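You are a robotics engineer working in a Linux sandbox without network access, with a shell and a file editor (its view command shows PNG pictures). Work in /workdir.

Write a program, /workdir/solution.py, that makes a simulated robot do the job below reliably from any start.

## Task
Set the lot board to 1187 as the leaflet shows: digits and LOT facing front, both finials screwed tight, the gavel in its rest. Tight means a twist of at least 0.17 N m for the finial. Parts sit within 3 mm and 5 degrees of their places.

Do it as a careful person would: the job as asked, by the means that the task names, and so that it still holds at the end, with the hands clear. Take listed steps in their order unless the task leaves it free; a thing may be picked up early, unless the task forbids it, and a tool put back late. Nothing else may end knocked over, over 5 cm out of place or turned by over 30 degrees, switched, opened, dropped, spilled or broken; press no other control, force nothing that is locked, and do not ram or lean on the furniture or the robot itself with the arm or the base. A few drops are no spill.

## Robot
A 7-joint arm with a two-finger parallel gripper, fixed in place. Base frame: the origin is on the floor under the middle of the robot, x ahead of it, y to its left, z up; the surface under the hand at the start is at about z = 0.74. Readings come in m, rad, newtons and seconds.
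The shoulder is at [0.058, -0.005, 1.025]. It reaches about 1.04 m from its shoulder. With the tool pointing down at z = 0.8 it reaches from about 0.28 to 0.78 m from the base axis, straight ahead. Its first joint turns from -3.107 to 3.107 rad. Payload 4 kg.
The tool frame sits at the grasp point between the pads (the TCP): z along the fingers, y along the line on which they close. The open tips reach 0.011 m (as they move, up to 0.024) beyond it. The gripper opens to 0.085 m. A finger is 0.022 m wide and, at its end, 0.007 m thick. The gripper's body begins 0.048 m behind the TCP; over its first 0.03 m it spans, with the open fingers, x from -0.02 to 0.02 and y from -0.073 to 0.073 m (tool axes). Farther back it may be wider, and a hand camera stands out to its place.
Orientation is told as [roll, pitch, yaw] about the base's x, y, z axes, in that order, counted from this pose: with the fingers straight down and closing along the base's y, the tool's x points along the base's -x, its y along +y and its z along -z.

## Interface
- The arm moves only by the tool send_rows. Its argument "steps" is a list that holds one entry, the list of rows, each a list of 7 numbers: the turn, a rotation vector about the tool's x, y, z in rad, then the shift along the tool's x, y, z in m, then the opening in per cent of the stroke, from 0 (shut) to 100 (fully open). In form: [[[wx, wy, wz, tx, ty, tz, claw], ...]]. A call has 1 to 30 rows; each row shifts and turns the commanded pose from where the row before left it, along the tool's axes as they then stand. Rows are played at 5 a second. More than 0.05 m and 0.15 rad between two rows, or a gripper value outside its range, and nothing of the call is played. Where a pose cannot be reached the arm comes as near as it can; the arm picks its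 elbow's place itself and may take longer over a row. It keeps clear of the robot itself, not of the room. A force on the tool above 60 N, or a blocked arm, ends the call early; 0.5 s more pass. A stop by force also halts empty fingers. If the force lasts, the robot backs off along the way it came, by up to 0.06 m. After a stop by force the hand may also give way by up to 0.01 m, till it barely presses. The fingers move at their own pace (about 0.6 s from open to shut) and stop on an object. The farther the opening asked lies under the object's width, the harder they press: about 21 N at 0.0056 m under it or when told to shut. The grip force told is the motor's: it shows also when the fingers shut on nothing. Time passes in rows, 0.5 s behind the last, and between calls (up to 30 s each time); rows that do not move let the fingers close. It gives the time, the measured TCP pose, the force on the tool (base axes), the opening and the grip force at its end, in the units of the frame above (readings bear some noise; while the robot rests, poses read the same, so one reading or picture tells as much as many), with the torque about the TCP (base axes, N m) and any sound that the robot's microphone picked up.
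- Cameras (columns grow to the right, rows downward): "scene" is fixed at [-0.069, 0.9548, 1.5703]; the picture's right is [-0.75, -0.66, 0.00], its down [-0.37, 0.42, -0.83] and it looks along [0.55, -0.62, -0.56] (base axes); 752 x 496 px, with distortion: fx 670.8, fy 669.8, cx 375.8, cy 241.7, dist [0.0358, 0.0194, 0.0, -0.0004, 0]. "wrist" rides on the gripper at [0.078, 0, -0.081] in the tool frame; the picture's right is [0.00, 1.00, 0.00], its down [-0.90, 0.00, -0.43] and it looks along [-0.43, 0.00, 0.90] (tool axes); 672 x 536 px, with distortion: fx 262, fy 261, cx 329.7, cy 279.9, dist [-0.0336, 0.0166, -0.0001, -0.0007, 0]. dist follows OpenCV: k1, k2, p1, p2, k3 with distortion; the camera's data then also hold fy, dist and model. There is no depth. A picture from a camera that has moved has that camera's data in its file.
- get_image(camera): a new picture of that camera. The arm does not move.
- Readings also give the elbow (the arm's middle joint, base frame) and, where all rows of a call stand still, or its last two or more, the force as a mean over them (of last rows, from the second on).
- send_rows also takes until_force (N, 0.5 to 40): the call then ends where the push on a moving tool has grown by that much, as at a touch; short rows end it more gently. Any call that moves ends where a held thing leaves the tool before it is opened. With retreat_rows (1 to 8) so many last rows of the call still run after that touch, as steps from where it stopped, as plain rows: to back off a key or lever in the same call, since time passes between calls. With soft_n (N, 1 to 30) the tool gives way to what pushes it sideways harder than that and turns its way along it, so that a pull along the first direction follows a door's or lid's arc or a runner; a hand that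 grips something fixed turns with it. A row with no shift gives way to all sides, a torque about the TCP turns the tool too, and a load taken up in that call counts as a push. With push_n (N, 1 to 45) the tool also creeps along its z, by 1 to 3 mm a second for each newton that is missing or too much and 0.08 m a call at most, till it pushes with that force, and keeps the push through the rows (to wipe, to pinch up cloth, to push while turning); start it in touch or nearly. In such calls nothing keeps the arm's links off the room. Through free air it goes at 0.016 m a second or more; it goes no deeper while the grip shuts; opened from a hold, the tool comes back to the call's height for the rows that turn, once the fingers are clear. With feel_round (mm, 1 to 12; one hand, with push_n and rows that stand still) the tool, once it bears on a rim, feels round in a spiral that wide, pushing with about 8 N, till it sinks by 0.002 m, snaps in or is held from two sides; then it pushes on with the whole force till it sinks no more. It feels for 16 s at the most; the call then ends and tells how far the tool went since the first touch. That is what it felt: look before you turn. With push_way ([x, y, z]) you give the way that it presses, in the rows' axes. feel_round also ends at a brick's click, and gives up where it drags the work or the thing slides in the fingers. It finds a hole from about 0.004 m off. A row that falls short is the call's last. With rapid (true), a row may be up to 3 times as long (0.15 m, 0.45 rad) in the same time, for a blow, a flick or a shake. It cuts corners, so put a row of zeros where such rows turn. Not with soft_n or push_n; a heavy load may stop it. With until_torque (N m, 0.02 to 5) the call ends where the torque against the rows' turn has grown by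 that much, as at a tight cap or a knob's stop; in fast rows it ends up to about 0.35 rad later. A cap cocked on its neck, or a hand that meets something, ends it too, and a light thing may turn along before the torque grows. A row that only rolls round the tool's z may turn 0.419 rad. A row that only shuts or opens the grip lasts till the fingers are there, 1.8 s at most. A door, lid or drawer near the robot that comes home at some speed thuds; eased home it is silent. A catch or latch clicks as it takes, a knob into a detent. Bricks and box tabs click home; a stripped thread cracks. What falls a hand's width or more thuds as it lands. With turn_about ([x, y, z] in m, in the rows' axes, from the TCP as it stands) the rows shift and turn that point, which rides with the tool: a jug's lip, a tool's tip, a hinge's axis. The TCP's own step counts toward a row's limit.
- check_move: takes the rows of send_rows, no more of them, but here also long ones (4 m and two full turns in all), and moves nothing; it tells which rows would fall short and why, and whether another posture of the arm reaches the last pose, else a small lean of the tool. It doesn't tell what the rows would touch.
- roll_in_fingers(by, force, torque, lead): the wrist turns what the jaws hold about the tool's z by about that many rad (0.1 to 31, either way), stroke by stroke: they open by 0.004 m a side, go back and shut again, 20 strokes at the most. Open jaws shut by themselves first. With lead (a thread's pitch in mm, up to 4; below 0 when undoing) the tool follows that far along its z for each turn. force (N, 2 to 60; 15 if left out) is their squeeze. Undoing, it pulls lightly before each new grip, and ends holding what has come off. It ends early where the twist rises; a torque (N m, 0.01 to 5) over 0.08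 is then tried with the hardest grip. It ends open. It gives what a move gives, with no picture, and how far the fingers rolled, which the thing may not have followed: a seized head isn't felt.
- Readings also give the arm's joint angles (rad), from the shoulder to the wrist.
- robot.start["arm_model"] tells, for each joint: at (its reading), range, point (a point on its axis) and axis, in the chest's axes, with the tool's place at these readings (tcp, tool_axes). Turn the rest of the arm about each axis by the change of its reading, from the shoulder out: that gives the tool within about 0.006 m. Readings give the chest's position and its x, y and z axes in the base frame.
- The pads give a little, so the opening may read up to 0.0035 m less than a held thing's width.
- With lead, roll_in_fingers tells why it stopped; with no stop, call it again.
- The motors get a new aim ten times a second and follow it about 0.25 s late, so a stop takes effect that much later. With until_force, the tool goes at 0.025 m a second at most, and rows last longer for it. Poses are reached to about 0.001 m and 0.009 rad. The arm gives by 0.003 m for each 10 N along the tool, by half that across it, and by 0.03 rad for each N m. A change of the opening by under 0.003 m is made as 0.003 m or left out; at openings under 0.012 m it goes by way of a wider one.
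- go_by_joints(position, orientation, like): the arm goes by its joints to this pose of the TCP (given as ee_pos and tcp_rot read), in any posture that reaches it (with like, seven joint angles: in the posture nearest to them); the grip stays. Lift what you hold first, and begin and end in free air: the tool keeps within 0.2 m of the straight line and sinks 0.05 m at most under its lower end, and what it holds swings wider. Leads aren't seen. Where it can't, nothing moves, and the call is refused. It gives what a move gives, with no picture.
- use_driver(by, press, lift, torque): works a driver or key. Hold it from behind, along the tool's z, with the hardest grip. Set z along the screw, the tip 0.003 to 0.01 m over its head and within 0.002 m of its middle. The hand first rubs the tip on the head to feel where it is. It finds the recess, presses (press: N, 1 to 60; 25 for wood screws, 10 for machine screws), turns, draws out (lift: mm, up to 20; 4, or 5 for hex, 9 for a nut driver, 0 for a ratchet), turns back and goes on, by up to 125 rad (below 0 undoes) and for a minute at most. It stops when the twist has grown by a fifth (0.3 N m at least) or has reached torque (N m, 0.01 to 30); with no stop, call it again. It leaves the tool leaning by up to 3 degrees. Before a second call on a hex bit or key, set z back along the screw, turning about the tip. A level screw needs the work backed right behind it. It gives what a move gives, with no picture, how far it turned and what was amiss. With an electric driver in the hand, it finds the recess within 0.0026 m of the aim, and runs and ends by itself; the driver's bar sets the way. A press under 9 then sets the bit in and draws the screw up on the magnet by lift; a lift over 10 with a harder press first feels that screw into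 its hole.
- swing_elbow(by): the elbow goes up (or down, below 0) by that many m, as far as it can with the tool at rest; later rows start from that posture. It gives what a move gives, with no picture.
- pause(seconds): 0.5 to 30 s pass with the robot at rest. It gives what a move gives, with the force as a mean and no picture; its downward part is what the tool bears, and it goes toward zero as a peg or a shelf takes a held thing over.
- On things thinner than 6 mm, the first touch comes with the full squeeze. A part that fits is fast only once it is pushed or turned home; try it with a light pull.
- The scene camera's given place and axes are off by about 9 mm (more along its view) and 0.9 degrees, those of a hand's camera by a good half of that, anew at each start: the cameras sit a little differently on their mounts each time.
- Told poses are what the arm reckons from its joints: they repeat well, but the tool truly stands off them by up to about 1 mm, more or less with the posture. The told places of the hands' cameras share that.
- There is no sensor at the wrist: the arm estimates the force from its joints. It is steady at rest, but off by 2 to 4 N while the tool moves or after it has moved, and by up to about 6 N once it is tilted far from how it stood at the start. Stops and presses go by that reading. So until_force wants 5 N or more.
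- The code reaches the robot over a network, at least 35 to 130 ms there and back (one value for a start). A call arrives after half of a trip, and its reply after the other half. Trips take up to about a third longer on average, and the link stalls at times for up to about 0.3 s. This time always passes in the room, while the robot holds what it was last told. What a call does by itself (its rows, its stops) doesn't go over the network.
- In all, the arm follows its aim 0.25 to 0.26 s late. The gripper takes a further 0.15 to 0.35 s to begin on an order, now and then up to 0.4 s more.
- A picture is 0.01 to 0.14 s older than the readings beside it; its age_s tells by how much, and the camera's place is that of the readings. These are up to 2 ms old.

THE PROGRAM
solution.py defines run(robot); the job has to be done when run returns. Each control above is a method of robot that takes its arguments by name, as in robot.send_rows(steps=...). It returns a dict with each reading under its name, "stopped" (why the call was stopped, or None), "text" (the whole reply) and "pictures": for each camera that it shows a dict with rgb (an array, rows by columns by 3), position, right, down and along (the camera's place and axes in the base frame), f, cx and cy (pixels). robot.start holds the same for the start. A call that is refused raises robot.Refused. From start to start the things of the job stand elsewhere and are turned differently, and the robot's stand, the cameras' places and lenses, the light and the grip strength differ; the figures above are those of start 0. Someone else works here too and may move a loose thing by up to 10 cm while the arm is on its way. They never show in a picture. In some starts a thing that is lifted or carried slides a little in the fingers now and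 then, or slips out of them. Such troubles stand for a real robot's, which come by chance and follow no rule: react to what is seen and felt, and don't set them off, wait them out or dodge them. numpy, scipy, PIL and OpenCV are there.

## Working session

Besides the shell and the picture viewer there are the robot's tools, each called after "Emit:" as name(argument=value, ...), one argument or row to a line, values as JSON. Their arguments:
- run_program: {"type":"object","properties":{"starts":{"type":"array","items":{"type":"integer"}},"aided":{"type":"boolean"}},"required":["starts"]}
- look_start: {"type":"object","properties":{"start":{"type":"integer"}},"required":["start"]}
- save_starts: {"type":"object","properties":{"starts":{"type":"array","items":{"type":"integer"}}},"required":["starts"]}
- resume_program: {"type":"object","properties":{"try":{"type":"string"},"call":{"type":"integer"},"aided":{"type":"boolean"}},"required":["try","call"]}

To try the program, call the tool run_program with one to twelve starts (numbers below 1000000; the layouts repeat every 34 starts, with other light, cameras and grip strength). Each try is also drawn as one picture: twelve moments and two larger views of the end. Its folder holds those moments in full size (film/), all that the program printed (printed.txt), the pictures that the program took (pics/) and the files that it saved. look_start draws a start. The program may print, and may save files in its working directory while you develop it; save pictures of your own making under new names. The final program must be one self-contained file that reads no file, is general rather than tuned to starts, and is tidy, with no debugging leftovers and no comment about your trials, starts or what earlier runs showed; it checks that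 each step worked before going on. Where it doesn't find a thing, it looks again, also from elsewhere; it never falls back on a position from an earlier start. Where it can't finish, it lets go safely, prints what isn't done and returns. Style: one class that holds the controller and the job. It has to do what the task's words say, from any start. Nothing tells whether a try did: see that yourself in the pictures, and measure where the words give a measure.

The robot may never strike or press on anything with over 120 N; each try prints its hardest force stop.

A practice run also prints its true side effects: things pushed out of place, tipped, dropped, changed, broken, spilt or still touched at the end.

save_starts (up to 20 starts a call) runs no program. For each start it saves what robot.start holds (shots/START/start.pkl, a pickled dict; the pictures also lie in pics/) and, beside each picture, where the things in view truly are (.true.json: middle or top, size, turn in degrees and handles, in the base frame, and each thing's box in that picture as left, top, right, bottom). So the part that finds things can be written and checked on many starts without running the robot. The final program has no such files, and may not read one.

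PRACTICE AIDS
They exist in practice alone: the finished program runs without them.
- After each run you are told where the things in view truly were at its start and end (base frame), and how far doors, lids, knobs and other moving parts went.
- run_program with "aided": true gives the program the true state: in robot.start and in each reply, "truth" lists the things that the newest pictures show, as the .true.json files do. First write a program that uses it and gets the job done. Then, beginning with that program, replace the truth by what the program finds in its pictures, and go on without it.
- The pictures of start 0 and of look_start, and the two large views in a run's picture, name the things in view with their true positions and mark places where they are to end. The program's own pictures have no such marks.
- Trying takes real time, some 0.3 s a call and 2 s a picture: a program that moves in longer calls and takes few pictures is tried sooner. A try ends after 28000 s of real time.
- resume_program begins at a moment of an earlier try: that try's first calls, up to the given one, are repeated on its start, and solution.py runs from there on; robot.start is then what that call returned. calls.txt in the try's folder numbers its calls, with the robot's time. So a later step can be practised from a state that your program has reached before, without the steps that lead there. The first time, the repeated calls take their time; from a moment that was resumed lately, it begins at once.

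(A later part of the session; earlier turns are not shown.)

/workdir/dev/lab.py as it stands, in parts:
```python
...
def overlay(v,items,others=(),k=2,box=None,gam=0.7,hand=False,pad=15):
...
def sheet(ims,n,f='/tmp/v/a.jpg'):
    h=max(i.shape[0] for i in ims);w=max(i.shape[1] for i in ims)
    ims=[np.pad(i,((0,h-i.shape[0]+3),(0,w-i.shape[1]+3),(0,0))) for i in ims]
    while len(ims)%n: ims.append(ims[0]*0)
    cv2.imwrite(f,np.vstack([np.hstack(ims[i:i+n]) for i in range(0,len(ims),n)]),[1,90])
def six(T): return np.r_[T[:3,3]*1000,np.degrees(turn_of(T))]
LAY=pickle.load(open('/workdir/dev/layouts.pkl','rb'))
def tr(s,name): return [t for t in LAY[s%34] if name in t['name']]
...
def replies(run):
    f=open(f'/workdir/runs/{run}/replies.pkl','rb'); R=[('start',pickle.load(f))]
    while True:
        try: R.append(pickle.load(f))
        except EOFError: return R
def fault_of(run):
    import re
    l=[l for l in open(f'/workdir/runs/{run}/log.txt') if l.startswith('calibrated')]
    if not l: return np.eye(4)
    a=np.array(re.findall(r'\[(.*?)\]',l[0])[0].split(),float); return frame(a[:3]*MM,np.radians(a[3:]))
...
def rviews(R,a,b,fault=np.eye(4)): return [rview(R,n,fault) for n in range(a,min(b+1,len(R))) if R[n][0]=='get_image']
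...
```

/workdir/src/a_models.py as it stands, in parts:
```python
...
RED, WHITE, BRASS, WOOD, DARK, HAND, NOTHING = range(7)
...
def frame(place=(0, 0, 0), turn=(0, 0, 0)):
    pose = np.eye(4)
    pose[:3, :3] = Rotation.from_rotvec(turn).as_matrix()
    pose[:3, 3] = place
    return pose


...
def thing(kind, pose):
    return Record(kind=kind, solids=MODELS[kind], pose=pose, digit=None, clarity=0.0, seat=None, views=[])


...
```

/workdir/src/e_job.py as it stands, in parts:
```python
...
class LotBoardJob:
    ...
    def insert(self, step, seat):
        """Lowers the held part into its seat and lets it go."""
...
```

Emit:
run_program(
  starts=[0,1,4,10,21,22,6,8,19,28],
  aided=true,
)

```text
start 0: the program ran to its end; ended at 370 s after 220 calls; force stops 0; side effects: none; picture: runs/014_start0/film.png
truly, at the start (base frame, m): number one tile middle [0.542, 0.421, 0.783], turned -97.0 degrees; number one tile middle [0.664, 0.376, 0.783], turned -88.0 degrees; number eight tile middle [0.659, 0.499, 0.783], turned -88.0 degrees; number seven tile middle [0.549, 0.482, 0.783], turned -97.0 degrees; header rail middle [0.746, -0.05, 0.755], turned -87.0 degrees; gavel middle [0.492, -0.179, 0.753], turned -88.0 degrees; finial middle [0.683, -0.019, 0.756], turned -76.0 degrees; finial middle [0.667, -0.108, 0.756], turned -105.0 degrees; lot board middle [0.58, 0.15, 0.808], turned -90.0 degrees; number four tile middle [0.534, 0.359, 0.783], turned -97.0 degrees; tile holder middle [0.542, 0.421, 0.751], turned -97.0 degrees
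truly, at the end (base frame, m): number one tile middle [0.62, 0.228, 0.799], turned -90.0 degrees; number one tile middle [0.62, 0.176, 0.799], turned -90.0 degrees; number eight tile middle [0.62, 0.125, 0.799], turned -90.0 degrees; number seven tile middle [0.62, 0.073, 0.799], turned -90.0 degrees; header rail middle [0.62, 0.15, 0.85], turned -90.0 degrees; gavel middle [0.553, 0.144, 0.781], turned -90.0 degrees; finial middle [0.62, 0.028, 0.887], turned 78.0 degrees; finial middle [0.62, 0.272, 0.887], turned -102.0 degrees; lot board middle [0.58, 0.15, 0.808], turned -90.0 degrees; number four tile middle [0.534, 0.359, 0.783], turned -97.0 degrees
Done: tile 1 of 1187.
Done: tile 2 of 1187.
Done: tile 3 of 1187.
Done: tile 4 of 1187.
Done: header rail.
Done: left finial.
Done: right finial.
Done: gavel.

start 1: the program ran to its end; ended at 473 s after 276 calls; force stops 0; side effects: none; picture: runs/014_start1/film.png
truly, at the start (base frame, m): number one tile middle [0.397, 0.313, 0.783], turned -61.0 degrees; number one tile middle [0.708, 0.181, 0.783], turned -102.0 degrees; number eight tile middle [0.734, 0.302, 0.783], turned -102.0 degrees; number seven tile middle [0.367, 0.367, 0.783], turned -61.0 degrees; header rail middle [0.638, -0.252, 0.755], turned -84.0 degrees; gavel middle [0.474, -0.268, 0.753], turned -48.0 degrees; finial middle [0.75, -0.178, 0.752], turned 180.0 degrees; finial middle [0.725, -0.236, 0.756], turned -109.0 degrees; lot board middle [0.58, 0.05, 0.808], turned -90.0 degrees
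truly, at the end (base frame, m): number one tile middle [0.62, 0.076, 0.799], turned -90.0 degrees; number one tile middle [0.62, 0.128, 0.799], turned -90.0 degrees; number eight tile middle [0.62, 0.025, 0.799], turned -90.0 degrees; number seven tile middle [0.619, -0.028, 0.799], turned -90.0 degrees; header rail middle [0.62, 0.05, 0.85], turned -90.0 degrees; gavel middle [0.553, 0.045, 0.781], turned -90.0 degrees; finial middle [0.62, -0.072, 0.887], turned -117.0 degrees; finial middle [0.62, 0.172, 0.887], turned -99.0 degrees; number four tile middle [0.427, 0.259, 0.783], turned -61.0 degrees; lot board middle [0.58, 0.05, 0.808], turned -90.0 degrees; tile holder middle [0.397, 0.313, 0.751], turned -61.0 degrees; number three tile middle [0.721, 0.241, 0.783], turned -102.0 degrees; tile holder middle [0.721, 0.241, 0.751], turned -102.0 degrees
Done: tile 1 of 1187.
Done: tile 2 of 1187.
Done: tile 3 of 1187.
Done: tile 4 of 1187.
Done: header rail.
Setback: the finial has moved.
Done: left finial.
Done: right finial.
Done: gavel.

start 4: the program ran to its end; ended at 457 s after 274 calls; force stops 0; side effects: none; picture: runs/014_start4/film.png
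truly, at the start (base frame, m): number one tile middle [0.478, 0.327, 0.783], turned -101.0 degrees; number one tile middle [0.614, 0.346, 0.783], turned -84.0 degrees; number eight tile middle [0.6, 0.469, 0.783], turned -84.0 degrees; number seven tile middle [0.49, 0.388, 0.783], turned -101.0 degrees; header rail middle [0.444, 0.084, 0.755], turned 121.0 degrees; gavel middle [0.529, -0.174, 0.753], turned -59.0 degrees; finial middle [0.757, -0.092, 0.756], turned -54.0 degrees; finial middle [0.766, -0.154, 0.752], turned 50.0 degrees; number four tile middle [0.467, 0.266, 0.783], turned -101.0 degrees; tile holder middle [0.478, 0.327, 0.751], turned -101.0 degrees; number three tile middle [0.607, 0.407, 0.783], turned -84.0 degrees; lot board middle [0.63, 0.1, 0.808], turned -90.0 degrees; tile holder middle [0.607, 0.407, 0.751], turned -84.0 degrees
truly, at the end (base frame, m): number one tile middle [0.67, 0.178, 0.799], turned -90.0 degrees; number one tile middle [0.67, 0.126, 0.799], turned -90.0 degrees; number eight tile middle [0.669, 0.073, 0.799], turned -90.0 degrees; number seven tile middle [0.67, 0.022, 0.799], turned -90.0 degrees; header rail middle [0.67, 0.1, 0.85], turned -90.0 degrees; gavel middle [0.604, 0.095, 0.781], turned -91.0 degrees; finial middle [0.67, 0.222, 0.887], turned -56.0 degrees; finial middle [0.67, -0.022, 0.887], turned 92.0 degrees; number four tile middle [0.467, 0.266, 0.783], turned -101.0 degrees; lot board middle [0.63, 0.1, 0.808], turned -90.0 degrees; tile holder middle [0.479, 0.327, 0.751], turned -101.0 degrees
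Done: tile 1 of 1187.
Done: tile 2 of 1187.
Done: tile 3 of 1187.
Done: tile 4 of 1187.
Done: header rail.
Done: left finial.
Done: right finial.
Setback: the gavel is not where it was.
Setback: the gavel is not where it was.
Done: gavel.

start 10: the program ran to its end; ended at 407 s after 252 calls; force stops 0; side effects: none; picture: runs/014_start10/film.png
truly, at the start (base frame, m): number one tile middle [0.422, 0.281, 0.783], turned -82.0 degrees; number one tile middle [0.666, 0.315, 0.783], turned -98.0 degrees; number eight tile middle [0.683, 0.438, 0.783], turned -98.0 degrees; number seven tile middle [0.414, 0.343, 0.783], turned -82.0 degrees; header rail middle [0.64, -0.203, 0.755], turned -90.0 degrees; gavel middle [0.538, -0.185, 0.753], turned -97.0 degrees; finial middle [0.695, -0.086, 0.756], turned -76.0 degrees; finial middle [0.699, -0.157, 0.756], turned -83.0 degrees; lot board middle [0.58, 0.1, 0.808], turned -90.0 degrees; leaflet middle [0.856, 0.017, 0.873], turned -81.0 degrees; number four tile middle [0.431, 0.22, 0.783], turned -82.0 degrees
truly, at the end (base frame, m): number one tile middle [0.62, 0.179, 0.799], turned -90.0 degrees; number one tile middle [0.62, 0.127, 0.799], turned -90.0 degrees; number eight tile middle [0.62, 0.074, 0.799], turned -90.0 degrees; number seven tile middle [0.62, 0.022, 0.799], turned -90.0 degrees; header rail middle [0.62, 0.1, 0.85], turned -90.0 degrees; gavel middle [0.553, 0.094, 0.781], turned -90.0 degrees; finial middle [0.62, 0.222, 0.887], turned -73.0 degrees; finial middle [0.62, -0.022, 0.887], turned -74.0 degrees; number four tile middle [0.431, 0.22, 0.783], turned -82.0 degrees; lot board middle [0.58, 0.1, 0.808], turned -90.0 degrees; tile holder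 middle [0.422, 0.281, 0.751], turned -82.0 degrees
Done: tile 1 of 1187.
Done: tile 2 of 1187.
Done: tile 3 of 1187.
Done: tile 4 of 1187.
Done: header rail.
Done: left finial.
Setback: the part slipped out of the fingers.
Done: right finial.
Done: gavel.

start 21: the program ran to its end; ended at 408 s after 239 calls; force stops 0; side effects: none; picture: runs/014_start21/film.png
truly, at the start (base frame, m): number one tile middle [0.477, 0.264, 0.783], turned -97.0 degrees; number one tile middle [0.626, 0.246, 0.783], turned -89.0 degrees; number eight tile middle [0.625, 0.37, 0.783], turned -89.0 degrees; number seven tile middle [0.485, 0.325, 0.783], turned -97.0 degrees; header rail middle [0.689, -0.252, 0.755], turned -87.0 degrees; gavel middle [0.577, -0.28, 0.753], turned -71.0 degrees; finial middle [0.803, -0.181, 0.756], turned -79.0 degrees; finial middle [0.765, -0.127, 0.752], turned 82.0 degrees; number four tile middle [0.469, 0.202, 0.783], turned -97.0 degrees; tile holder middle [0.477, 0.264, 0.751], turned -97.0 degrees; number three tile middle [0.625, 0.308, 0.783], turned -89.0 degrees; tile holder middle [0.625, 0.308, 0.751], turned -89.0 degrees; lot board middle [0.63, 0.05, 0.808], turned -90.0 degrees
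truly, at the end (base frame, m): number one tile middle [0.67, 0.128, 0.799], turned -90.0 degrees; number one tile middle [0.67, 0.076, 0.799], turned -90.0 degrees; number eight tile middle [0.67, 0.024, 0.799], turned -90.0 degrees; number seven tile middle [0.67, -0.028, 0.799], turned -90.0 degrees; header rail middle [0.67, 0.051, 0.85], turned -90.0 degrees; gavel middle [0.602, 0.044, 0.781], turned -90.0 degrees; finial middle [0.67, -0.072, 0.887], turned -130.0 degrees; finial middle [0.67, 0.172, 0.887], turned 56.0 degrees; number four tile middle [0.469, 0.202, 0.783], turned -97.0 degrees; lot board middle [0.63, 0.05, 0.808], turned -90.0 degrees; tile holder middle [0.477, 0.264, 0.751], turned -97.0 degrees; number three tile middle [0.625, 0.308, 0.783], turned -89.0 degrees; tile holder middle [0.625, 0.308, 0.751], turned -89.0 degrees
Done: tile 1 of 1187.
Done: tile 2 of 1187.
Done: tile 3 of 1187.
Done: tile 4 of 1187.
Done: header rail.
Done: left finial.
Done: right finial.
Done: gavel.

start 22: the program ran to its end; ended at 625 s after 377 calls; force stops 0; side effects: none; picture: runs/014_start22/film.png
truly, at the start (base frame, m): number one tile middle [0.481, 0.472, 0.783], turned -62.0 degrees; number one tile middle [0.602, 0.398, 0.783], turned -96.0 degrees; number eight tile middle [0.614, 0.521, 0.783], turned -96.0 degrees; number seven tile middle [0.451, 0.527, 0.783], turned -62.0 degrees; header rail middle [0.68, -0.115, 0.755], turned -90.0 degrees; gavel middle [0.552, -0.14, 0.753], turned -109.0 degrees; finial middle [0.729, 0.022, 0.752], turned 5.0 degrees; finial middle [0.73, -0.043, 0.752], turned 153.0 degrees; lot board middle [0.63, 0.2, 0.808], turned -90.0 degrees; number four tile middle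 [0.51, 0.418, 0.783], turned -62.0 degrees; number three tile middle [0.608, 0.459, 0.783], turned -96.0 degrees; tile holder middle [0.481, 0.472, 0.751], turned -62.0 degrees
truly, at the end (base frame, m): number one tile middle [0.67, 0.278, 0.799], turned -90.0 degrees; number one tile middle [0.67, 0.227, 0.799], turned -90.0 degrees; number eight tile middle [0.67, 0.174, 0.799], turned -90.0 degrees; number seven tile middle [0.67, 0.122, 0.799], turned -90.0 degrees; header rail middle [0.67, 0.2, 0.85], turned -90.0 degrees; gavel middle [0.603, 0.194, 0.781], turned -90.0 degrees; finial middle [0.67, 0.078, 0.887], turned 73.0 degrees; finial middle [0.67, 0.322, 0.887], turned 85.0 degrees; lot board middle [0.63, 0.2, 0.808], turned -90.0 degrees; number four tile middle [0.51, 0.418, 0.783], turned -62.0 degrees
Done: tile 1 of 1187.
Done: tile 2 of 1187.
Done: tile 3 of 1187.
Done: tile 4 of 1187.
Setback: the header rail is not in its seat.
Done: header rail.
Done: left finial.
Done: right finial.
Setback: the part slipped out of the fingers.
Done: gavel.

start 6: the program ran to its end; ended at 433 s after 259 calls; force stops 0; side effects: none; picture: runs/014_start6/film.png
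truly, at the start (base frame, m): number one tile middle [0.424, 0.41, 0.783], turned -122.0 degrees; number one tile middle [0.558, 0.32, 0.783], turned -96.0 degrees; number eight tile middle [0.571, 0.443, 0.783], turned -96.0 degrees; number seven tile middle [0.457, 0.463, 0.783], turned -122.0 degrees; header rail middle [0.579, -0.256, 0.755], turned 93.0 degrees; gavel middle [0.375, -0.138, 0.753], turned -109.0 degrees; finial middle [0.682, -0.138, 0.752], turned 157.0 degrees; finial middle [0.651, -0.217, 0.756], turned -76.0 degrees; number four tile middle [0.391, 0.358, 0.783], turned -122.0 degrees; lot board middle [0.53, 0.1, 0.808], turned -90.0 degrees; number three tile middle [0.565, 0.381, 0.783], turned -96.0 degrees; tile holder middle [0.565, 0.381, 0.751], turned -96.0 degrees; leaflet middle [0.739, 0.139, 0.873], turned -86.0 degrees; tile holder middle [0.424, 0.41, 0.751], turned -122.0 degrees
truly, at the end (base frame, m): number one tile middle [0.571, 0.178, 0.799], turned -90.0 degrees; number one tile middle [0.571, 0.126, 0.799], turned -90.0 degrees; number eight tile middle [0.571, 0.075, 0.799], turned -90.0 degrees; number seven tile middle [0.57, 0.022, 0.799], turned -91.0 degrees; header rail middle [0.571, 0.101, 0.85], turned -90.0 degrees; gavel middle [0.503, 0.094, 0.781], turned -90.0 degrees; finial middle [0.57, -0.022, 0.887], turned -141.0 degrees; finial middle [0.57, 0.222, 0.887], turned -81.0 degrees; lot board middle [0.53, 0.1, 0.808], turned -90.0 degrees; leaflet middle [0.739, 0.139, 0.873], turned -86.0 degrees; number four tile middle [0.391, 0.358, 0.783], turned -122.0 degrees; number three tile middle [0.565, 0.381, 0.783], turned -96.0 degrees
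Done: tile 1 of 1187.
Done: tile 2 of 1187.
Done: tile 3 of 1187.
Done: tile 4 of 1187.
Done: header rail.
Done: left finial.
Done: right finial.
Done: gavel.

start 8: the program ran to its end; ended at 507 s after 291 calls; force stops 0; side effects: none; picture: runs/014_start8/film.png
truly, at the start (base frame, m): number one tile middle [0.457, 0.327, 0.783], turned -79.0 degrees; number one tile middle [0.597, 0.286, 0.783], turned -117.0 degrees; number eight tile middle [0.654, 0.397, 0.783], turned -117.0 degrees; number seven tile middle [0.445, 0.388, 0.783], turned -79.0 degrees; header rail middle [0.58, -0.265, 0.755], turned -90.0 degrees; gavel middle [0.398, -0.235, 0.753], turned -60.0 degrees; finial middle [0.69, -0.191, 0.756], turned -93.0 degrees; finial middle [0.644, -0.118, 0.752], turned 41.0 degrees; number four tile middle [0.469, 0.266, 0.783], turned -79.0 degrees; lot board middle [0.53, 0.05, 0.808], turned -90.0 degrees; number three tile middle [0.625, 0.341, 0.783], turned -117.0 degrees; tile holder middle [0.457, 0.327, 0.751], turned -79.0 degrees; tile holder middle [0.625, 0.341, 0.751], turned -117.0 degrees; leaflet middle [0.827, 0.121, 0.873], turned -93.0 degrees
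truly, at the end (base frame, m): number one tile middle [0.57, 0.128, 0.799], turned -90.0 degrees; number one tile middle [0.57, 0.076, 0.799], turned -90.0 degrees; number eight tile middle [0.57, 0.025, 0.799], turned -90.0 degrees; number seven tile middle [0.57, -0.028, 0.799], turned -89.0 degrees; header rail middle [0.57, 0.051, 0.85], turned -90.0 degrees; gavel middle [0.504, 0.045, 0.781], turned -91.0 degrees; finial middle [0.57, -0.072, 0.887], turned -86.0 degrees; finial middle [0.57, 0.172, 0.887], turned 122.0 degrees; lot board middle [0.53, 0.05, 0.808], turned -90.0 degrees; number four tile middle [0.469, 0.266, 0.783], turned -79.0 degrees; tile holder middle [0.457, 0.327, 0.751], turned -79.0 degrees; number three tile middle [0.625, 0.341, 0.783], turned -117.0 degrees; leaflet middle [0.827, 0.121, 0.873], turned -93.0 degrees; tile holder middle [0.625, 0.341, 0.751], turned -117.0 degrees
Done: tile 1 of 1187.
Done: tile 2 of 1187.
Done: tile 3 of 1187.
Done: tile 4 of 1187.
Done: header rail.
Setback: the part slipped out of the fingers.
Done: left finial.
Done: right finial.
Done: gavel.

start 19: the program ran to its end; ended at 390 s after 234 calls; force stops 0; side effects: none; picture: runs/014_start19/film.png
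truly, at the start (base frame, m): number one tile middle [0.593, 0.288, 0.783], turned -84.0 degrees; number one tile middle [0.677, 0.224, 0.783], turned -91.0 degrees; number eight tile middle [0.679, 0.348, 0.783], turned -91.0 degrees; number seven tile middle [0.587, 0.35, 0.783], turned -84.0 degrees; header rail middle [0.686, -0.361, 0.755], turned -95.0 degrees; gavel middle [0.542, -0.302, 0.753], turned -110.0 degrees; finial middle [0.816, -0.216, 0.752], turned -1.0 degrees; finial middle [0.742, -0.232, 0.756], turned -115.0 degrees; lot board middle [0.63, 0.0, 0.808], turned -90.0 degrees
truly, at the end (base frame, m): number one tile middle [0.669, 0.078, 0.799], turned -90.0 degrees; number one tile middle [0.67, 0.026, 0.799], turned -90.0 degrees; number eight tile middle [0.67, -0.026, 0.799], turned -90.0 degrees; number seven tile middle [0.67, -0.077, 0.799], turned -90.0 degrees; header rail middle [0.67, 0.001, 0.85], turned -90.0 degrees; gavel middle [0.602, -0.005, 0.781], turned -90.0 degrees; finial middle [0.67, -0.122, 0.887], turned 89.0 degrees; finial middle [0.67, 0.122, 0.887], turned -59.0 degrees; number four tile middle [0.598, 0.227, 0.783], turned -84.0 degrees; lot board middle [0.63, 0.0, 0.808], turned -90.0 degrees; tile holder middle [0.592, 0.288, 0.751], turned -84.0 degrees; number three tile middle [0.677, 0.286, 0.783], turned -91.0 degrees; tile holder middle [0.677, 0.286, 0.751], turned -91.0 degrees
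Done: tile 1 of 1187.
Done: tile 2 of 1187.
Done: tile 3 of 1187.
Done: tile 4 of 1187.
Done: header rail.
Done: left finial.
Done: right finial.
Done: gavel.

start 28: the program ran to its end; ended at 521 s after 313 calls; force stops 0; side effects: none; picture: runs/014_start28/film.png
truly, at the start (base frame, m): number one tile middle [0.507, 0.378, 0.783], turned -84.0 degrees; number one tile middle [0.718, 0.212, 0.783], turned -87.0 degrees; number eight tile middle [0.712, 0.336, 0.783], turned -87.0 degrees; number seven tile middle [0.501, 0.44, 0.783], turned -84.0 degrees; header rail middle [0.643, 0.009, 0.755], turned 85.0 degrees; gavel middle [0.499, -0.259, 0.753], turned -64.0 degrees; finial middle [0.616, -0.168, 0.752], turned 80.0 degrees; finial middle [0.615, -0.287, 0.756], turned -111.0 degrees; number four tile middle [0.514, 0.316, 0.783], turned -84.0 degrees; tile holder middle [0.507, 0.378, 0.751], turned -84.0 degrees; lot board middle [0.53, 0.05, 0.808], turned -90.0 degrees; number three tile middle [0.715, 0.274, 0.783], turned -87.0 degrees
truly, at the end (base frame, m): number one tile middle [0.57, 0.128, 0.799], turned -90.0 degrees; number one tile middle [0.57, 0.077, 0.799], turned -90.0 degrees; number eight tile middle [0.57, 0.025, 0.799], turned -90.0 degrees; number seven tile middle [0.57, -0.027, 0.799], turned -90.0 degrees; header rail middle [0.571, 0.049, 0.85], turned -90.0 degrees; gavel middle [0.503, 0.044, 0.781], turned -90.0 degrees; finial middle [0.57, 0.172, 0.887], turned 86.0 degrees; finial middle [0.57, -0.072, 0.887], turned -117.0 degrees; lot board middle [0.53, 0.05, 0.808], turned -90.0 degrees; number four tile middle [0.514, 0.316, 0.783], turned -84.0 degrees; number three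 tile middle [0.715, 0.274, 0.783], turned -87.0 degrees; tile holder middle [0.507, 0.378, 0.751], turned -84.0 degrees; tile holder middle [0.715, 0.274, 0.751], turned -87.0 degrees
Done: tile 1 of 1187.
Done: tile 2 of 1187.
Done: tile 3 of 1187.
Done: tile 4 of 1187.
Setback: the header rail is not in its seat.
Setback: the rail has moved.
Done: header rail.
Done: left finial.
Done: right finial.
Done: gavel.
```

```bash
cd /workdir; for s in 1 4 22 28; do echo "== $s"; grep -v "swing_elbow\|stock" runs/014_start$s/log.txt | grep -B9 -A5 "SETBACK.*\(moved\|not\)" | cut -c1-200; done
```

```text
== 1
      move #145 True [619.   20.5 867. ] err [ 0.8 -0.8 -1.5  0.2 -2.5  1.2] [0.7, -1.8, 2.6] 0.026
      fit #148 refit_board board 0.71 [579.1  49.8 740.1   0.    0.   -0. ] d [-0.  -0.5  0.1 -0.   0.  -0. ] ERR [-0.9 -0.2  0.1] yaw -90.0 tilt 0
      fit #148 inspect rail 0.97 [619.2  49.8 850.9   0.2   0.1   0.3] d [0.1 0.  0.8 0.2 0.1 0.3] ERR [-0.8 -0.2  0.9] yaw -90.0 tilt 0
DONE #148 header rail t 259.7 real 526
      fit #153 study finial 0.86 [ 741.  -178.   751.9   69.4   69.1   69.1] d [-0.1  0.   0.8 -0.   1.4  0. ] ERR [-0.  -0.1 -0.1] yaw 180.0 tilt 87
      fit #153 study finial 0.86 [ 740.9 -178.1  751.8   66.    69.4   67.8] d [-0.  -0.1 -0.1 -1.6  0.2 -3. ] ERR [-0.1 -0.1  0. ] yaw 180.0 tilt 87
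  studied #153 finial None 0.0 [ 741.  -178.   751.9   69.4   69.1   69.1]
  plan left finial grasp [  0. -14.   6.] [ 0.  1. -0.] gap 0.018 at [ 0.75 -0.18  0.77 -3.15 -0.   -0.  ] to rest [ 0.55  0.34  0.76 -3.67 -0.51 -0.88]
      fit #157 pick finial 0.00 [ 741.1 -177.9  751.9  -69.2   69.4  -69.4] d [-0.1  0.   0.1  0.  -0.1  0. ] ERR [-20.9 -54.9   1.9] yaw 119.0 tilt 108
SETBACK #157 in pick the finial has moved
      fit #180 study finial 0.87 [ 724.3 -236.8  747.    -0.     0.   -11.6] d [ 0.4  0.3  0.  -0.   0.  -5.7] ERR [-0.7 -0.8  0. ] yaw -109.0 tilt 0
      fit #180 study finial 0.87 [ 724.1 -236.7  747.4    0.2   -0.   -11.8] d [-0.2  0.1  0.4  0.2  0.  -0.2] ERR [-0.9 -0.8  0.4] yaw -109.0 tilt 0
  studied #180 finial None 0.0 [ 724.3 -236.8  747.    -0.     0.   -11.6]
  plan left finial grasp [ 0.  0. 19.] [ 0.  0. -1.] gap 0.018 at [ 0.72 -0.24  0.77 -1.77 -0.    0.  ] to seat [ 0.62  0.17  0.9  -1.57  0.    0.  ]
      fit #184 pick finial 0.86 [ 724.1 -236.7  747.    -0.     0.   -12.2] d [-0.2  0.1 -0.  -0.  -0.  -0.5] ERR [-0.9 -0.7  0. ] yaw -109.0 tilt 0
== 4
      fit #194 refit_board board 0.84 [630.2 100.1 739.7  -0.   -0.    0. ] d [ 0.2  0.9  0.  -0.   0.   0. ] ERR [ 0.2  0.1 -0.3] yaw -90.0 tilt 0
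      move #195 True [670.3 -23.  911.4] err [-0.4  0.3 -0.3  3.3  2.3 -5.8] [2.1, -0.5, -1.5] 0.0239
      move #196 True [670.2 -23.3 908.1] err [-1.  -0.4 -0.7  5.  -1.5  2.4] [1.8, -0.5, -1.7] 0.0239
      move #197 True [670.2 -23.3 899.1] err [-0.  -0.4  0.4  5.  -1.5  0.4] [1.5, -1.1, 1.5] 0.0239
      fit #200 refit_board board 0.83 [630.1 100.  740.1  -0.   -0.   -0. ] d [-0.  -0.1  0.4 -0.   0.  -0. ] ERR [ 0.1 -0.   0.1] yaw -90.0 tilt 0
      fit #200 inspect finial 0.68 [670.1 -22.  878.7  -0.   -0.   -0. ] d [-0.1  0.   0.6 -0.  -0.   0. ] ERR [ 0.1 -0.   0.7] yaw 92.0 tilt 0
DONE #200 right finial t 348.9 real 680
      fit #204 study gavel 0.34 [482.7 -96.1 757.6   3.1   0.9  31.6] d [ 0.7  0.4 -0.  -0.   0.   0.7] ERR [ 1.   1.  -0.4] yaw -59.0 tilt 2
      fit #204 study gavel 0.37 [483.  -96.8 756.7   2.2   0.1  31.4] d [-0.1 -0.9 -0.9 -1.  -0.5 -0.2] ERR [1.2 0.  0.3] yaw -59.0 tilt 2
SETBACK #204 in study the gavel is not where it was
      fit #227 study gavel 0.34 [482.2 -96.1 757.6   3.1   0.9  32. ] d [ 0.9  0.5 -0.  -0.   0.   0.6] ERR [ 1.1  1.3 -0.4] yaw -59.0 tilt 2
      fit #227 study gavel 0.37 [481.9 -95.8 757.9   2.6  -0.2  31.5] d [-0.1  0.3  0.3 -0.8 -0.9 -0.5] ERR [0.2 1.1 1.1] yaw -59.0 tilt 2
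SETBACK #227 in study the gavel is not where it was
      fit #249 study gavel 0.36 [482.4 -96.8 757.6   3.1   0.9  31.8] d [ 0.1  0.3 -0.  -0.   0.   0.3] ERR [ 1.1  0.5 -0.4] yaw -59.0 tilt 2
      fit #249 study gavel 0.42 [482.3 -96.7 758.1   2.4   0.4  31.3] d [-0.1  0.2  0.5 -0.7 -0.3 -0.5] ERR [0.3 0.1 1.3] yaw -59.0 tilt 2
  studied #249 gavel None 0.0 [482.3 -96.7 758.1   2.4   0.4  31.3]
  plan gavel grasp [ -4. -48.  16.] [ 0.24  0.   -0.97] gap 0.018 at [ 0.5  -0.14  0.77 -4.17  0.16 -0.19] to seat [ 0.6   0.14  0.8  -4.71  0.   -0.24]
      fit #253 pick gavel 0.35 [482.5 -96.7 758.1   2.4   0.4  31.2] d [ 0.2 -0.1  0.  -0.  -0.  -0.1] ERR [ 0.4 -0.   1.3] yaw -59.0 tilt 2
== 22
      grip #131 0.97 [670.  202.5 913.4  -0.1  -0.1  -0.1] d [-0.5  0.   0.3 -0.  -0.1 -0.2] ERR [-1.   0.5  0.4] yaw -90.0 tilt 0
      fit #131 refit_board board 0.61 [629.3 201.6 740.4   0.   -0.    0.1] d [-0.   0.4  0.   0.  -0.  -0. ] ERR [-0.7  1.6  0.4] yaw -90.0 tilt 0
      move #132 True [668.2 171.  916.7] err [ 0.5 -0.4 -0.8 -6.3 -2.5 -4.9] [-0.1, -0.7, -0.5] 0.0261
      move #133 True [669.2 171.2 912.7] err [ 1.3 -0.4 -0.7 -8.3  1.9 -5.8] [-0.6, -1.4, -0.8] 0.0261
   #134 send_rows stopped in row 12: the force on the tool changed by as much as was asked; the commanded pose now lies on the row's line, as far along as the tool got [0.4, -1.3, 1.3] [0.11, 0.09, 0.
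      move #134 False [669.2 171.2 867.7] err [ 1.2 -0.4 29.1 -6.3 -3.1 -5.8] [0.4, -1.3, 1.3] 0.0261
      fit #137 refit_board board 0.79 [629.1 201.1 740.1   0.   -0.    0.1] d [-0.1 -0.4 -0.3 -0.   0.   0.1] ERR [-0.9  1.1  0.1] yaw -90.0 tilt 0
      fit #137 inspect rail 1.00 [669.2 201.2 879.1  -0.2   0.1   0.1] d [ 0.1 -0.  28.9 -0.2  0.1  0. ] ERR [-0.8  0.2 -0.9] yaw -90.0 tilt 0
      fit #141 inspect rail 0.89 [669.4 201.8 881.1   0.4  -0.2   0.2] d [ 0.3  0.6 31.   0.4 -0.2  0.1] ERR [-0.6  0.8  1.1] yaw -90.0 tilt 0
SETBACK #141 in inspect the header rail is not in its seat
      fit #165 study rail 0.84 [669.5 202.2 881.1   0.4  -0.2   0.3] d [ 0.1  0.4 -0.   0.   0.   0.1] ERR [-0.5  1.2  1.1] yaw -90.0 tilt 0
      fit #165 study rail 0.84 [669.5 202.5 881.2  -0.   -0.6   0. ] d [ 0.   0.3  0.1 -0.5 -0.3 -0.2] ERR [-0.5  1.5  1.2] yaw -90.0 tilt 0
  studied #165 rail None 0.44 [669.5 202.2 881.1   0.4  -0.2   0.3]
  plan header rail grasp [ 0. 30. 16.] [ 0.  0. -1.] gap 0.018 at [ 0.67  0.23  0.9  -1.57  0.01 -0.  ] to seat [ 0.67  0.23  0.87 -1.57  0.   -0.  ]
      fit #169 pick rail 1.00 [670.2 201.1 881.1   0.4  -0.2  -0. ] d [ 0.7 -1.1  0.  -0.  -0.  -0.3] ERR [0.2 0.1 1.1] yaw -90.0 tilt 0
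== 28
      fit #140 refit_board board 0.58 [530.2  51.4 739.7   0.   -0.    0.1] d [-0.   0.4 -0.2  0.  -0.   0.1] ERR [ 0.2  1.4 -0.3] yaw -90.0 tilt 0
      move #141 True [569.3 171.1 918. ] err [ 0.2  0.6  0.5  3.9  3.2 -7.8] [-1.2, 0.7, 1.9] 0.0276
      move #142 True [569.1 170.4 913.4] err [ 1.2  1.5  0.5  4.8  0.4 -6.1] [-1.3, 2.0, 1.6] 0.0276
   #143 send_rows stopped in row 7: the force on the tool changed by as much as was asked; the commanded pose now lies on the row's line, as far along as the tool got [-3.0, -0.6, 1.8] [-0.03, 0.07, -
      move #143 False [569.1 170.4 868.4] err [ 0.3  0.7 39.2 -5.2 -4.5 -3.9] [-3.0, -0.6, 1.8] 0.0271
   #144 send_rows the tool went since the first touch: [-0.0008, 0.0004, -0.0244] | stopped in row 3: it sank and bears again, or is held from two sides; the commanded pose is now the measured one [0.
      fit #147 refit_board board 0.55 [530.   51.3 739.6   0.   -0.    0.1] d [-0.2 -0.1 -0.2  0.  -0.  -0. ] ERR [ 0.   1.3 -0.4] yaw -90.0 tilt 0
      fit #147 inspect rail 0.57 [569.7  51.4 865.7  -0.   -0.1   0.7] d [-0.3  0.1 16.1 -0.  -0.1  0.6] ERR [ 7.7  0.4 -6.3] yaw -94.0 tilt 4
      fit #151 inspect rail 0.48 [569.   51.8 861.2   1.7  -0.3  -0.4] d [-1.   0.4 11.6  1.7 -0.3 -0.5] ERR [  7.    0.8 -10.8] yaw -94.0 tilt 4
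SETBACK #151 in inspect the header rail is not in its seat
      fit #175 study rail 0.37 [569.5  49.7 861.2   1.7  -0.3  -0.4] d [ 0.5 -2.   0.1 -0.  -0.  -0. ] ERR [  7.5  -1.3 -10.8] yaw -94.0 tilt 4
      fit #175 study rail 0.51 [571.1  49.8 857.7  -1.6  13.   -3.1] d [ 1.6  0.  -3.5 -3.3 13.2 -2.9] ERR [  9.1  -1.2 -14.3] yaw -94.0 tilt 4
  studied #175 rail None 0.16 [571.1  49.8 857.7  20.    2.5 175.8]
  plan header rail grasp [  0. -30.  16.] [ 0.  0. -1.] gap 0.018 at [ 0.58  0.08  0.87 -1.62 -0.02  0.23] to rest [ 0.38 -0.27  0.77 -1.57  0.   -0.  ]
      fit #178 pick rail 0.22 [ 571.5   53.6  857.7  -20.1   -3.3 -177.8] d [-0.1 -3.8  0.2  0.9  0.1  4.1] ERR [  9.5   2.6 -14.3] yaw -94.0 tilt 4
SETBACK #178 in pick the rail has moved
      fit #202 study rail 0.90 [561.9  52.2 872.6  -3.4  -2.9  -3.7] d [ 0.   0.1  0.  -0.   0.  -0.1] ERR [-0.1  1.2  0.6] yaw -94.0 tilt 4
      fit #202 study rail 0.90 [561.9  52.2 872.6  -3.3  -2.5  -3.8] d [-0.  -0.1 -0.1  0.   0.4 -0. ] ERR [-0.1  1.2  0.6] yaw -94.0 tilt 4
  studied #202 rail None 0.91 [561.9  52.2 872.6  -3.4  -2.9  -3.7]
  plan header rail grasp [  0. -30.  16.] [ 0.  0. -1.] gap 0.018 at [ 0.56  0.02  0.89 -1.64 -0.06 -0.05] to seat [ 0.57  0.02  0.87 -1.57  0.   -0.  ]
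      fit #205 pick rail 0.88 [561.8  52.2 872.6  -3.4  -2.9  -3.7] d [-0.1 -0.   0.   0.  -0.   0. ] ERR [-0.2  1.2  0.6] yaw -94.0 tilt 4
```

View /workdir/runs/014_start28/film.png

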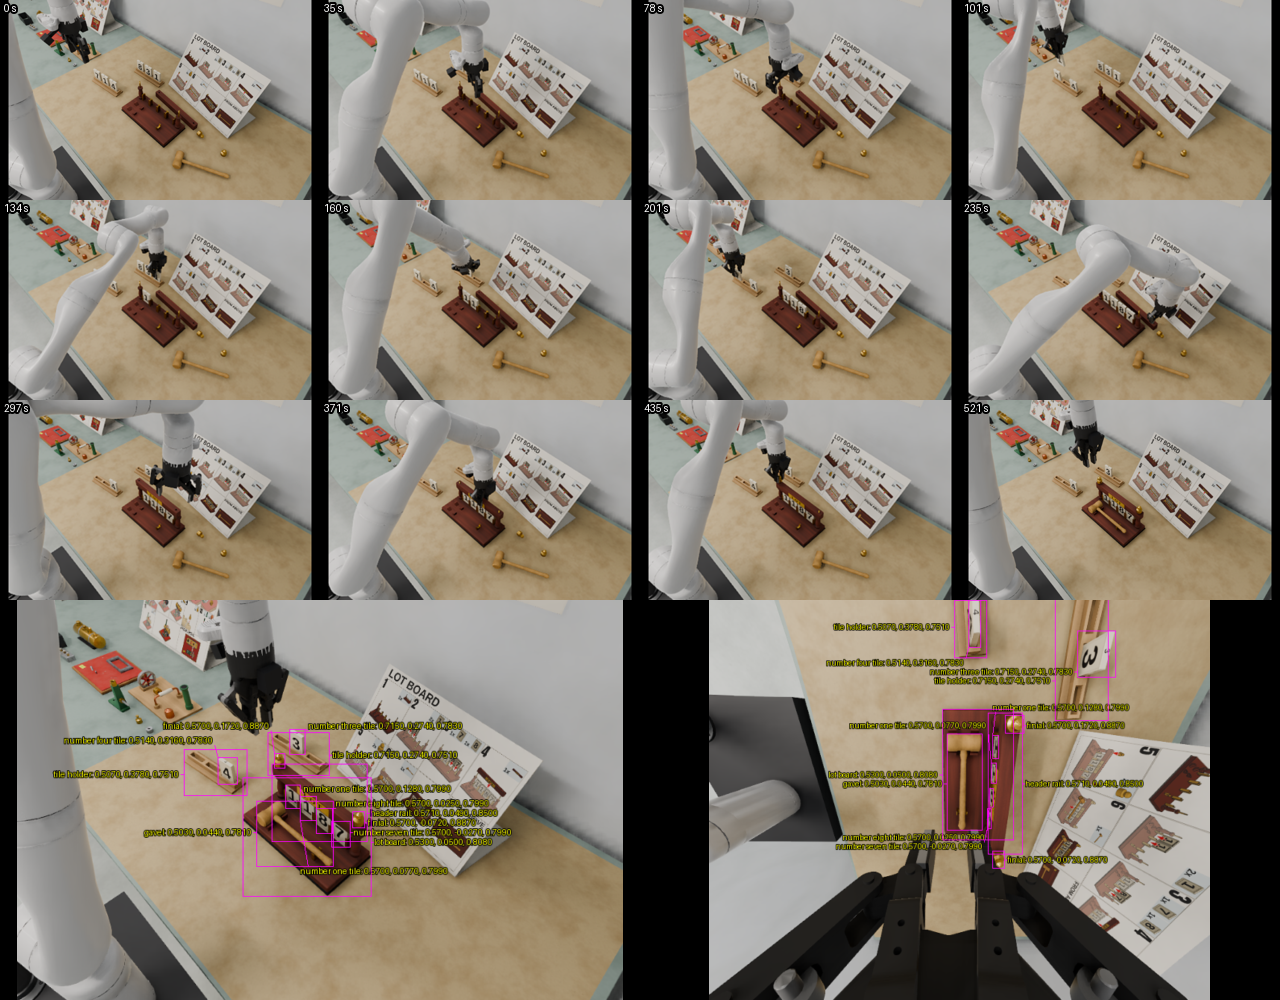

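```bash
cd /workdir; grep -h "gavel" runs/014_*/log.txt | grep "fit\|grip" | awk '{print $3,$5}' | sort | tr '\n' ' '; echo; grep -B3 -A3 "plan header" runs/014_start28/log.txt | head -12 | cut -c1-200;  grep "picked\|grip #1[34]" runs/014_start28/log.txt | cut -c1-200 | sed -n 5,8p; cat > /tmp/p.py <<'EOF'
import sys; sys.path.insert(0,'/workdir/dev')
from lab import *
run='014_start4'; R=replies(run); F=fault_of(run)
V=rviews(R,201,204,F)+rviews(R,253,253,F)
g=thing('gavel',frame((.4827,-.0961,.7576),np.radians([3.1,.9,31.6])))
ims=[overlay(v,[g],k=450,box='auto',gam=1) for v in V]
ims+=[cv2.resize(v.tints[WOOD],None,fx=.67,fy=.67)[...,None].repeat(3,2) for v in V]
sheet(ims,3)
EOF
rm -f /tmp/v/a.jpg; python3 /tmp/p.py
```

```text
inspect 0.70 inspect 0.81 inspect 0.83 inspect 0.88 inspect 0.88 inspect 0.88 inspect 0.90 inspect 0.90 inspect 0.91 inspect 0.93 pick 0.35 pick 0.36 pick 0.38 pick 0.41 pick 0.42 pick 0.42 pick 0.48 pick 0.48 pick 0.50 pick 0.50 pick 0.54 pick 0.56 pick 0.57 pick 0.58 pick 0.59 pick 0.59 pick 0.59 pick 0.60 pick 0.61 pick 0.62 pick 0.62 pick 0.62 pick 0.62 pick 0.68 study 0.34 study 0.34 study 0.36 study 0.37 study 0.37 study 0.42 study 0.43 study 0.44 study 0.49 study 0.49 study 0.49 study 0.50 study 0.50 study 0.51 study 0.53 study 0.55 study 0.57 study 0.58 study 0.58 study 0.58 study 0.61 study 0.62 study 0.63 study 0.63 study 0.64 study 0.64 study 0.68 study 0.70 
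      fit #125 study rail 0.89 [643.   10.2 755.   -0.   -0.  174.6] d [ 0.4  0.1  0.  -0.   0.   0. ] ERR [0.  1.2 0. ] yaw 85.0 tilt 0
      fit #125 study rail 0.89 [643.   10.2 755.1  -0.9  -0.1 174.5] d [-0.   0.1  0.1 -0.1  0.6 -0. ] ERR [0.  1.2 0.1] yaw 85.0 tilt 0
  studied #125 rail None 0.9 [643.   10.2 755.   -0.   -0.  174.6]
  plan header rail grasp [  0. 120.  15.] [ 0.   -0.21 -0.98] gap 0.018 at [ 0.63 -0.11  0.77 -1.67  0.21 -0.02] to seat [ 0.57  0.17  0.87 -4.71 -0.21  0.  ]
      fit #130 pick rail 0.75 [643.   10.2 755.   -0.   -0.  174.5] d [-0.  0.  0.  0.  0. -0.] ERR [0.  1.2 0. ] yaw 85.0 tilt 0
      fit #130 pick rail 0.85 [643.   10.2 755.   -0.   -0.  174.5] d [-0.  0.  0. -0.  0. -0.] ERR [0.  1.2 0. ] yaw 85.0 tilt 0
      move #132 True [ 631.6 -109.1  770.1] err [ 1.   0.5  0.3 -0.8  0.9 -7.2] [0.8, -0.9, 2.0] 0.0439
--
      fit #175 study rail 0.37 [569.5  49.7 861.2   1.7  -0.3  -0.4] d [ 0.5 -2.   0.1 -0.  -0.  -0. ] ERR [  7.5  -1.3 -10.8] yaw -94.0 tilt 4
      fit #175 study rail 0.51 [571.1  49.8 857.7  -1.6  13.   -3.1] d [ 1.6  0.  -3.5 -3.3 13.2 -2.9] ERR [  9.1  -1.2 -14.3] yaw -94.0 tilt 4
  studied #175 rail None 0.16 [571.1  49.8 857.7  20.    2.5 175.8]
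  plan header rail grasp [  0. -30.  16.] [ 0.  0. -1.] gap 0.018 at [ 0.58  0.08  0.87 -1.62 -0.02  0.23] to rest [ 0.38 -0.27  0.77 -1.57  0.   -0.  ]
  picked #134 0.026 25.9
      grip #140 0.29 [571.9  55.  911.5   0.3  -0.3   0.1] d [-0.1  0.1 -3.6  0.1 -0.   0.1] ERR [ 8.9 -0.  13.5] yaw -94.0 tilt 8
  picked #209 0.026 25.6
  picked #230 0.024 26.2
```

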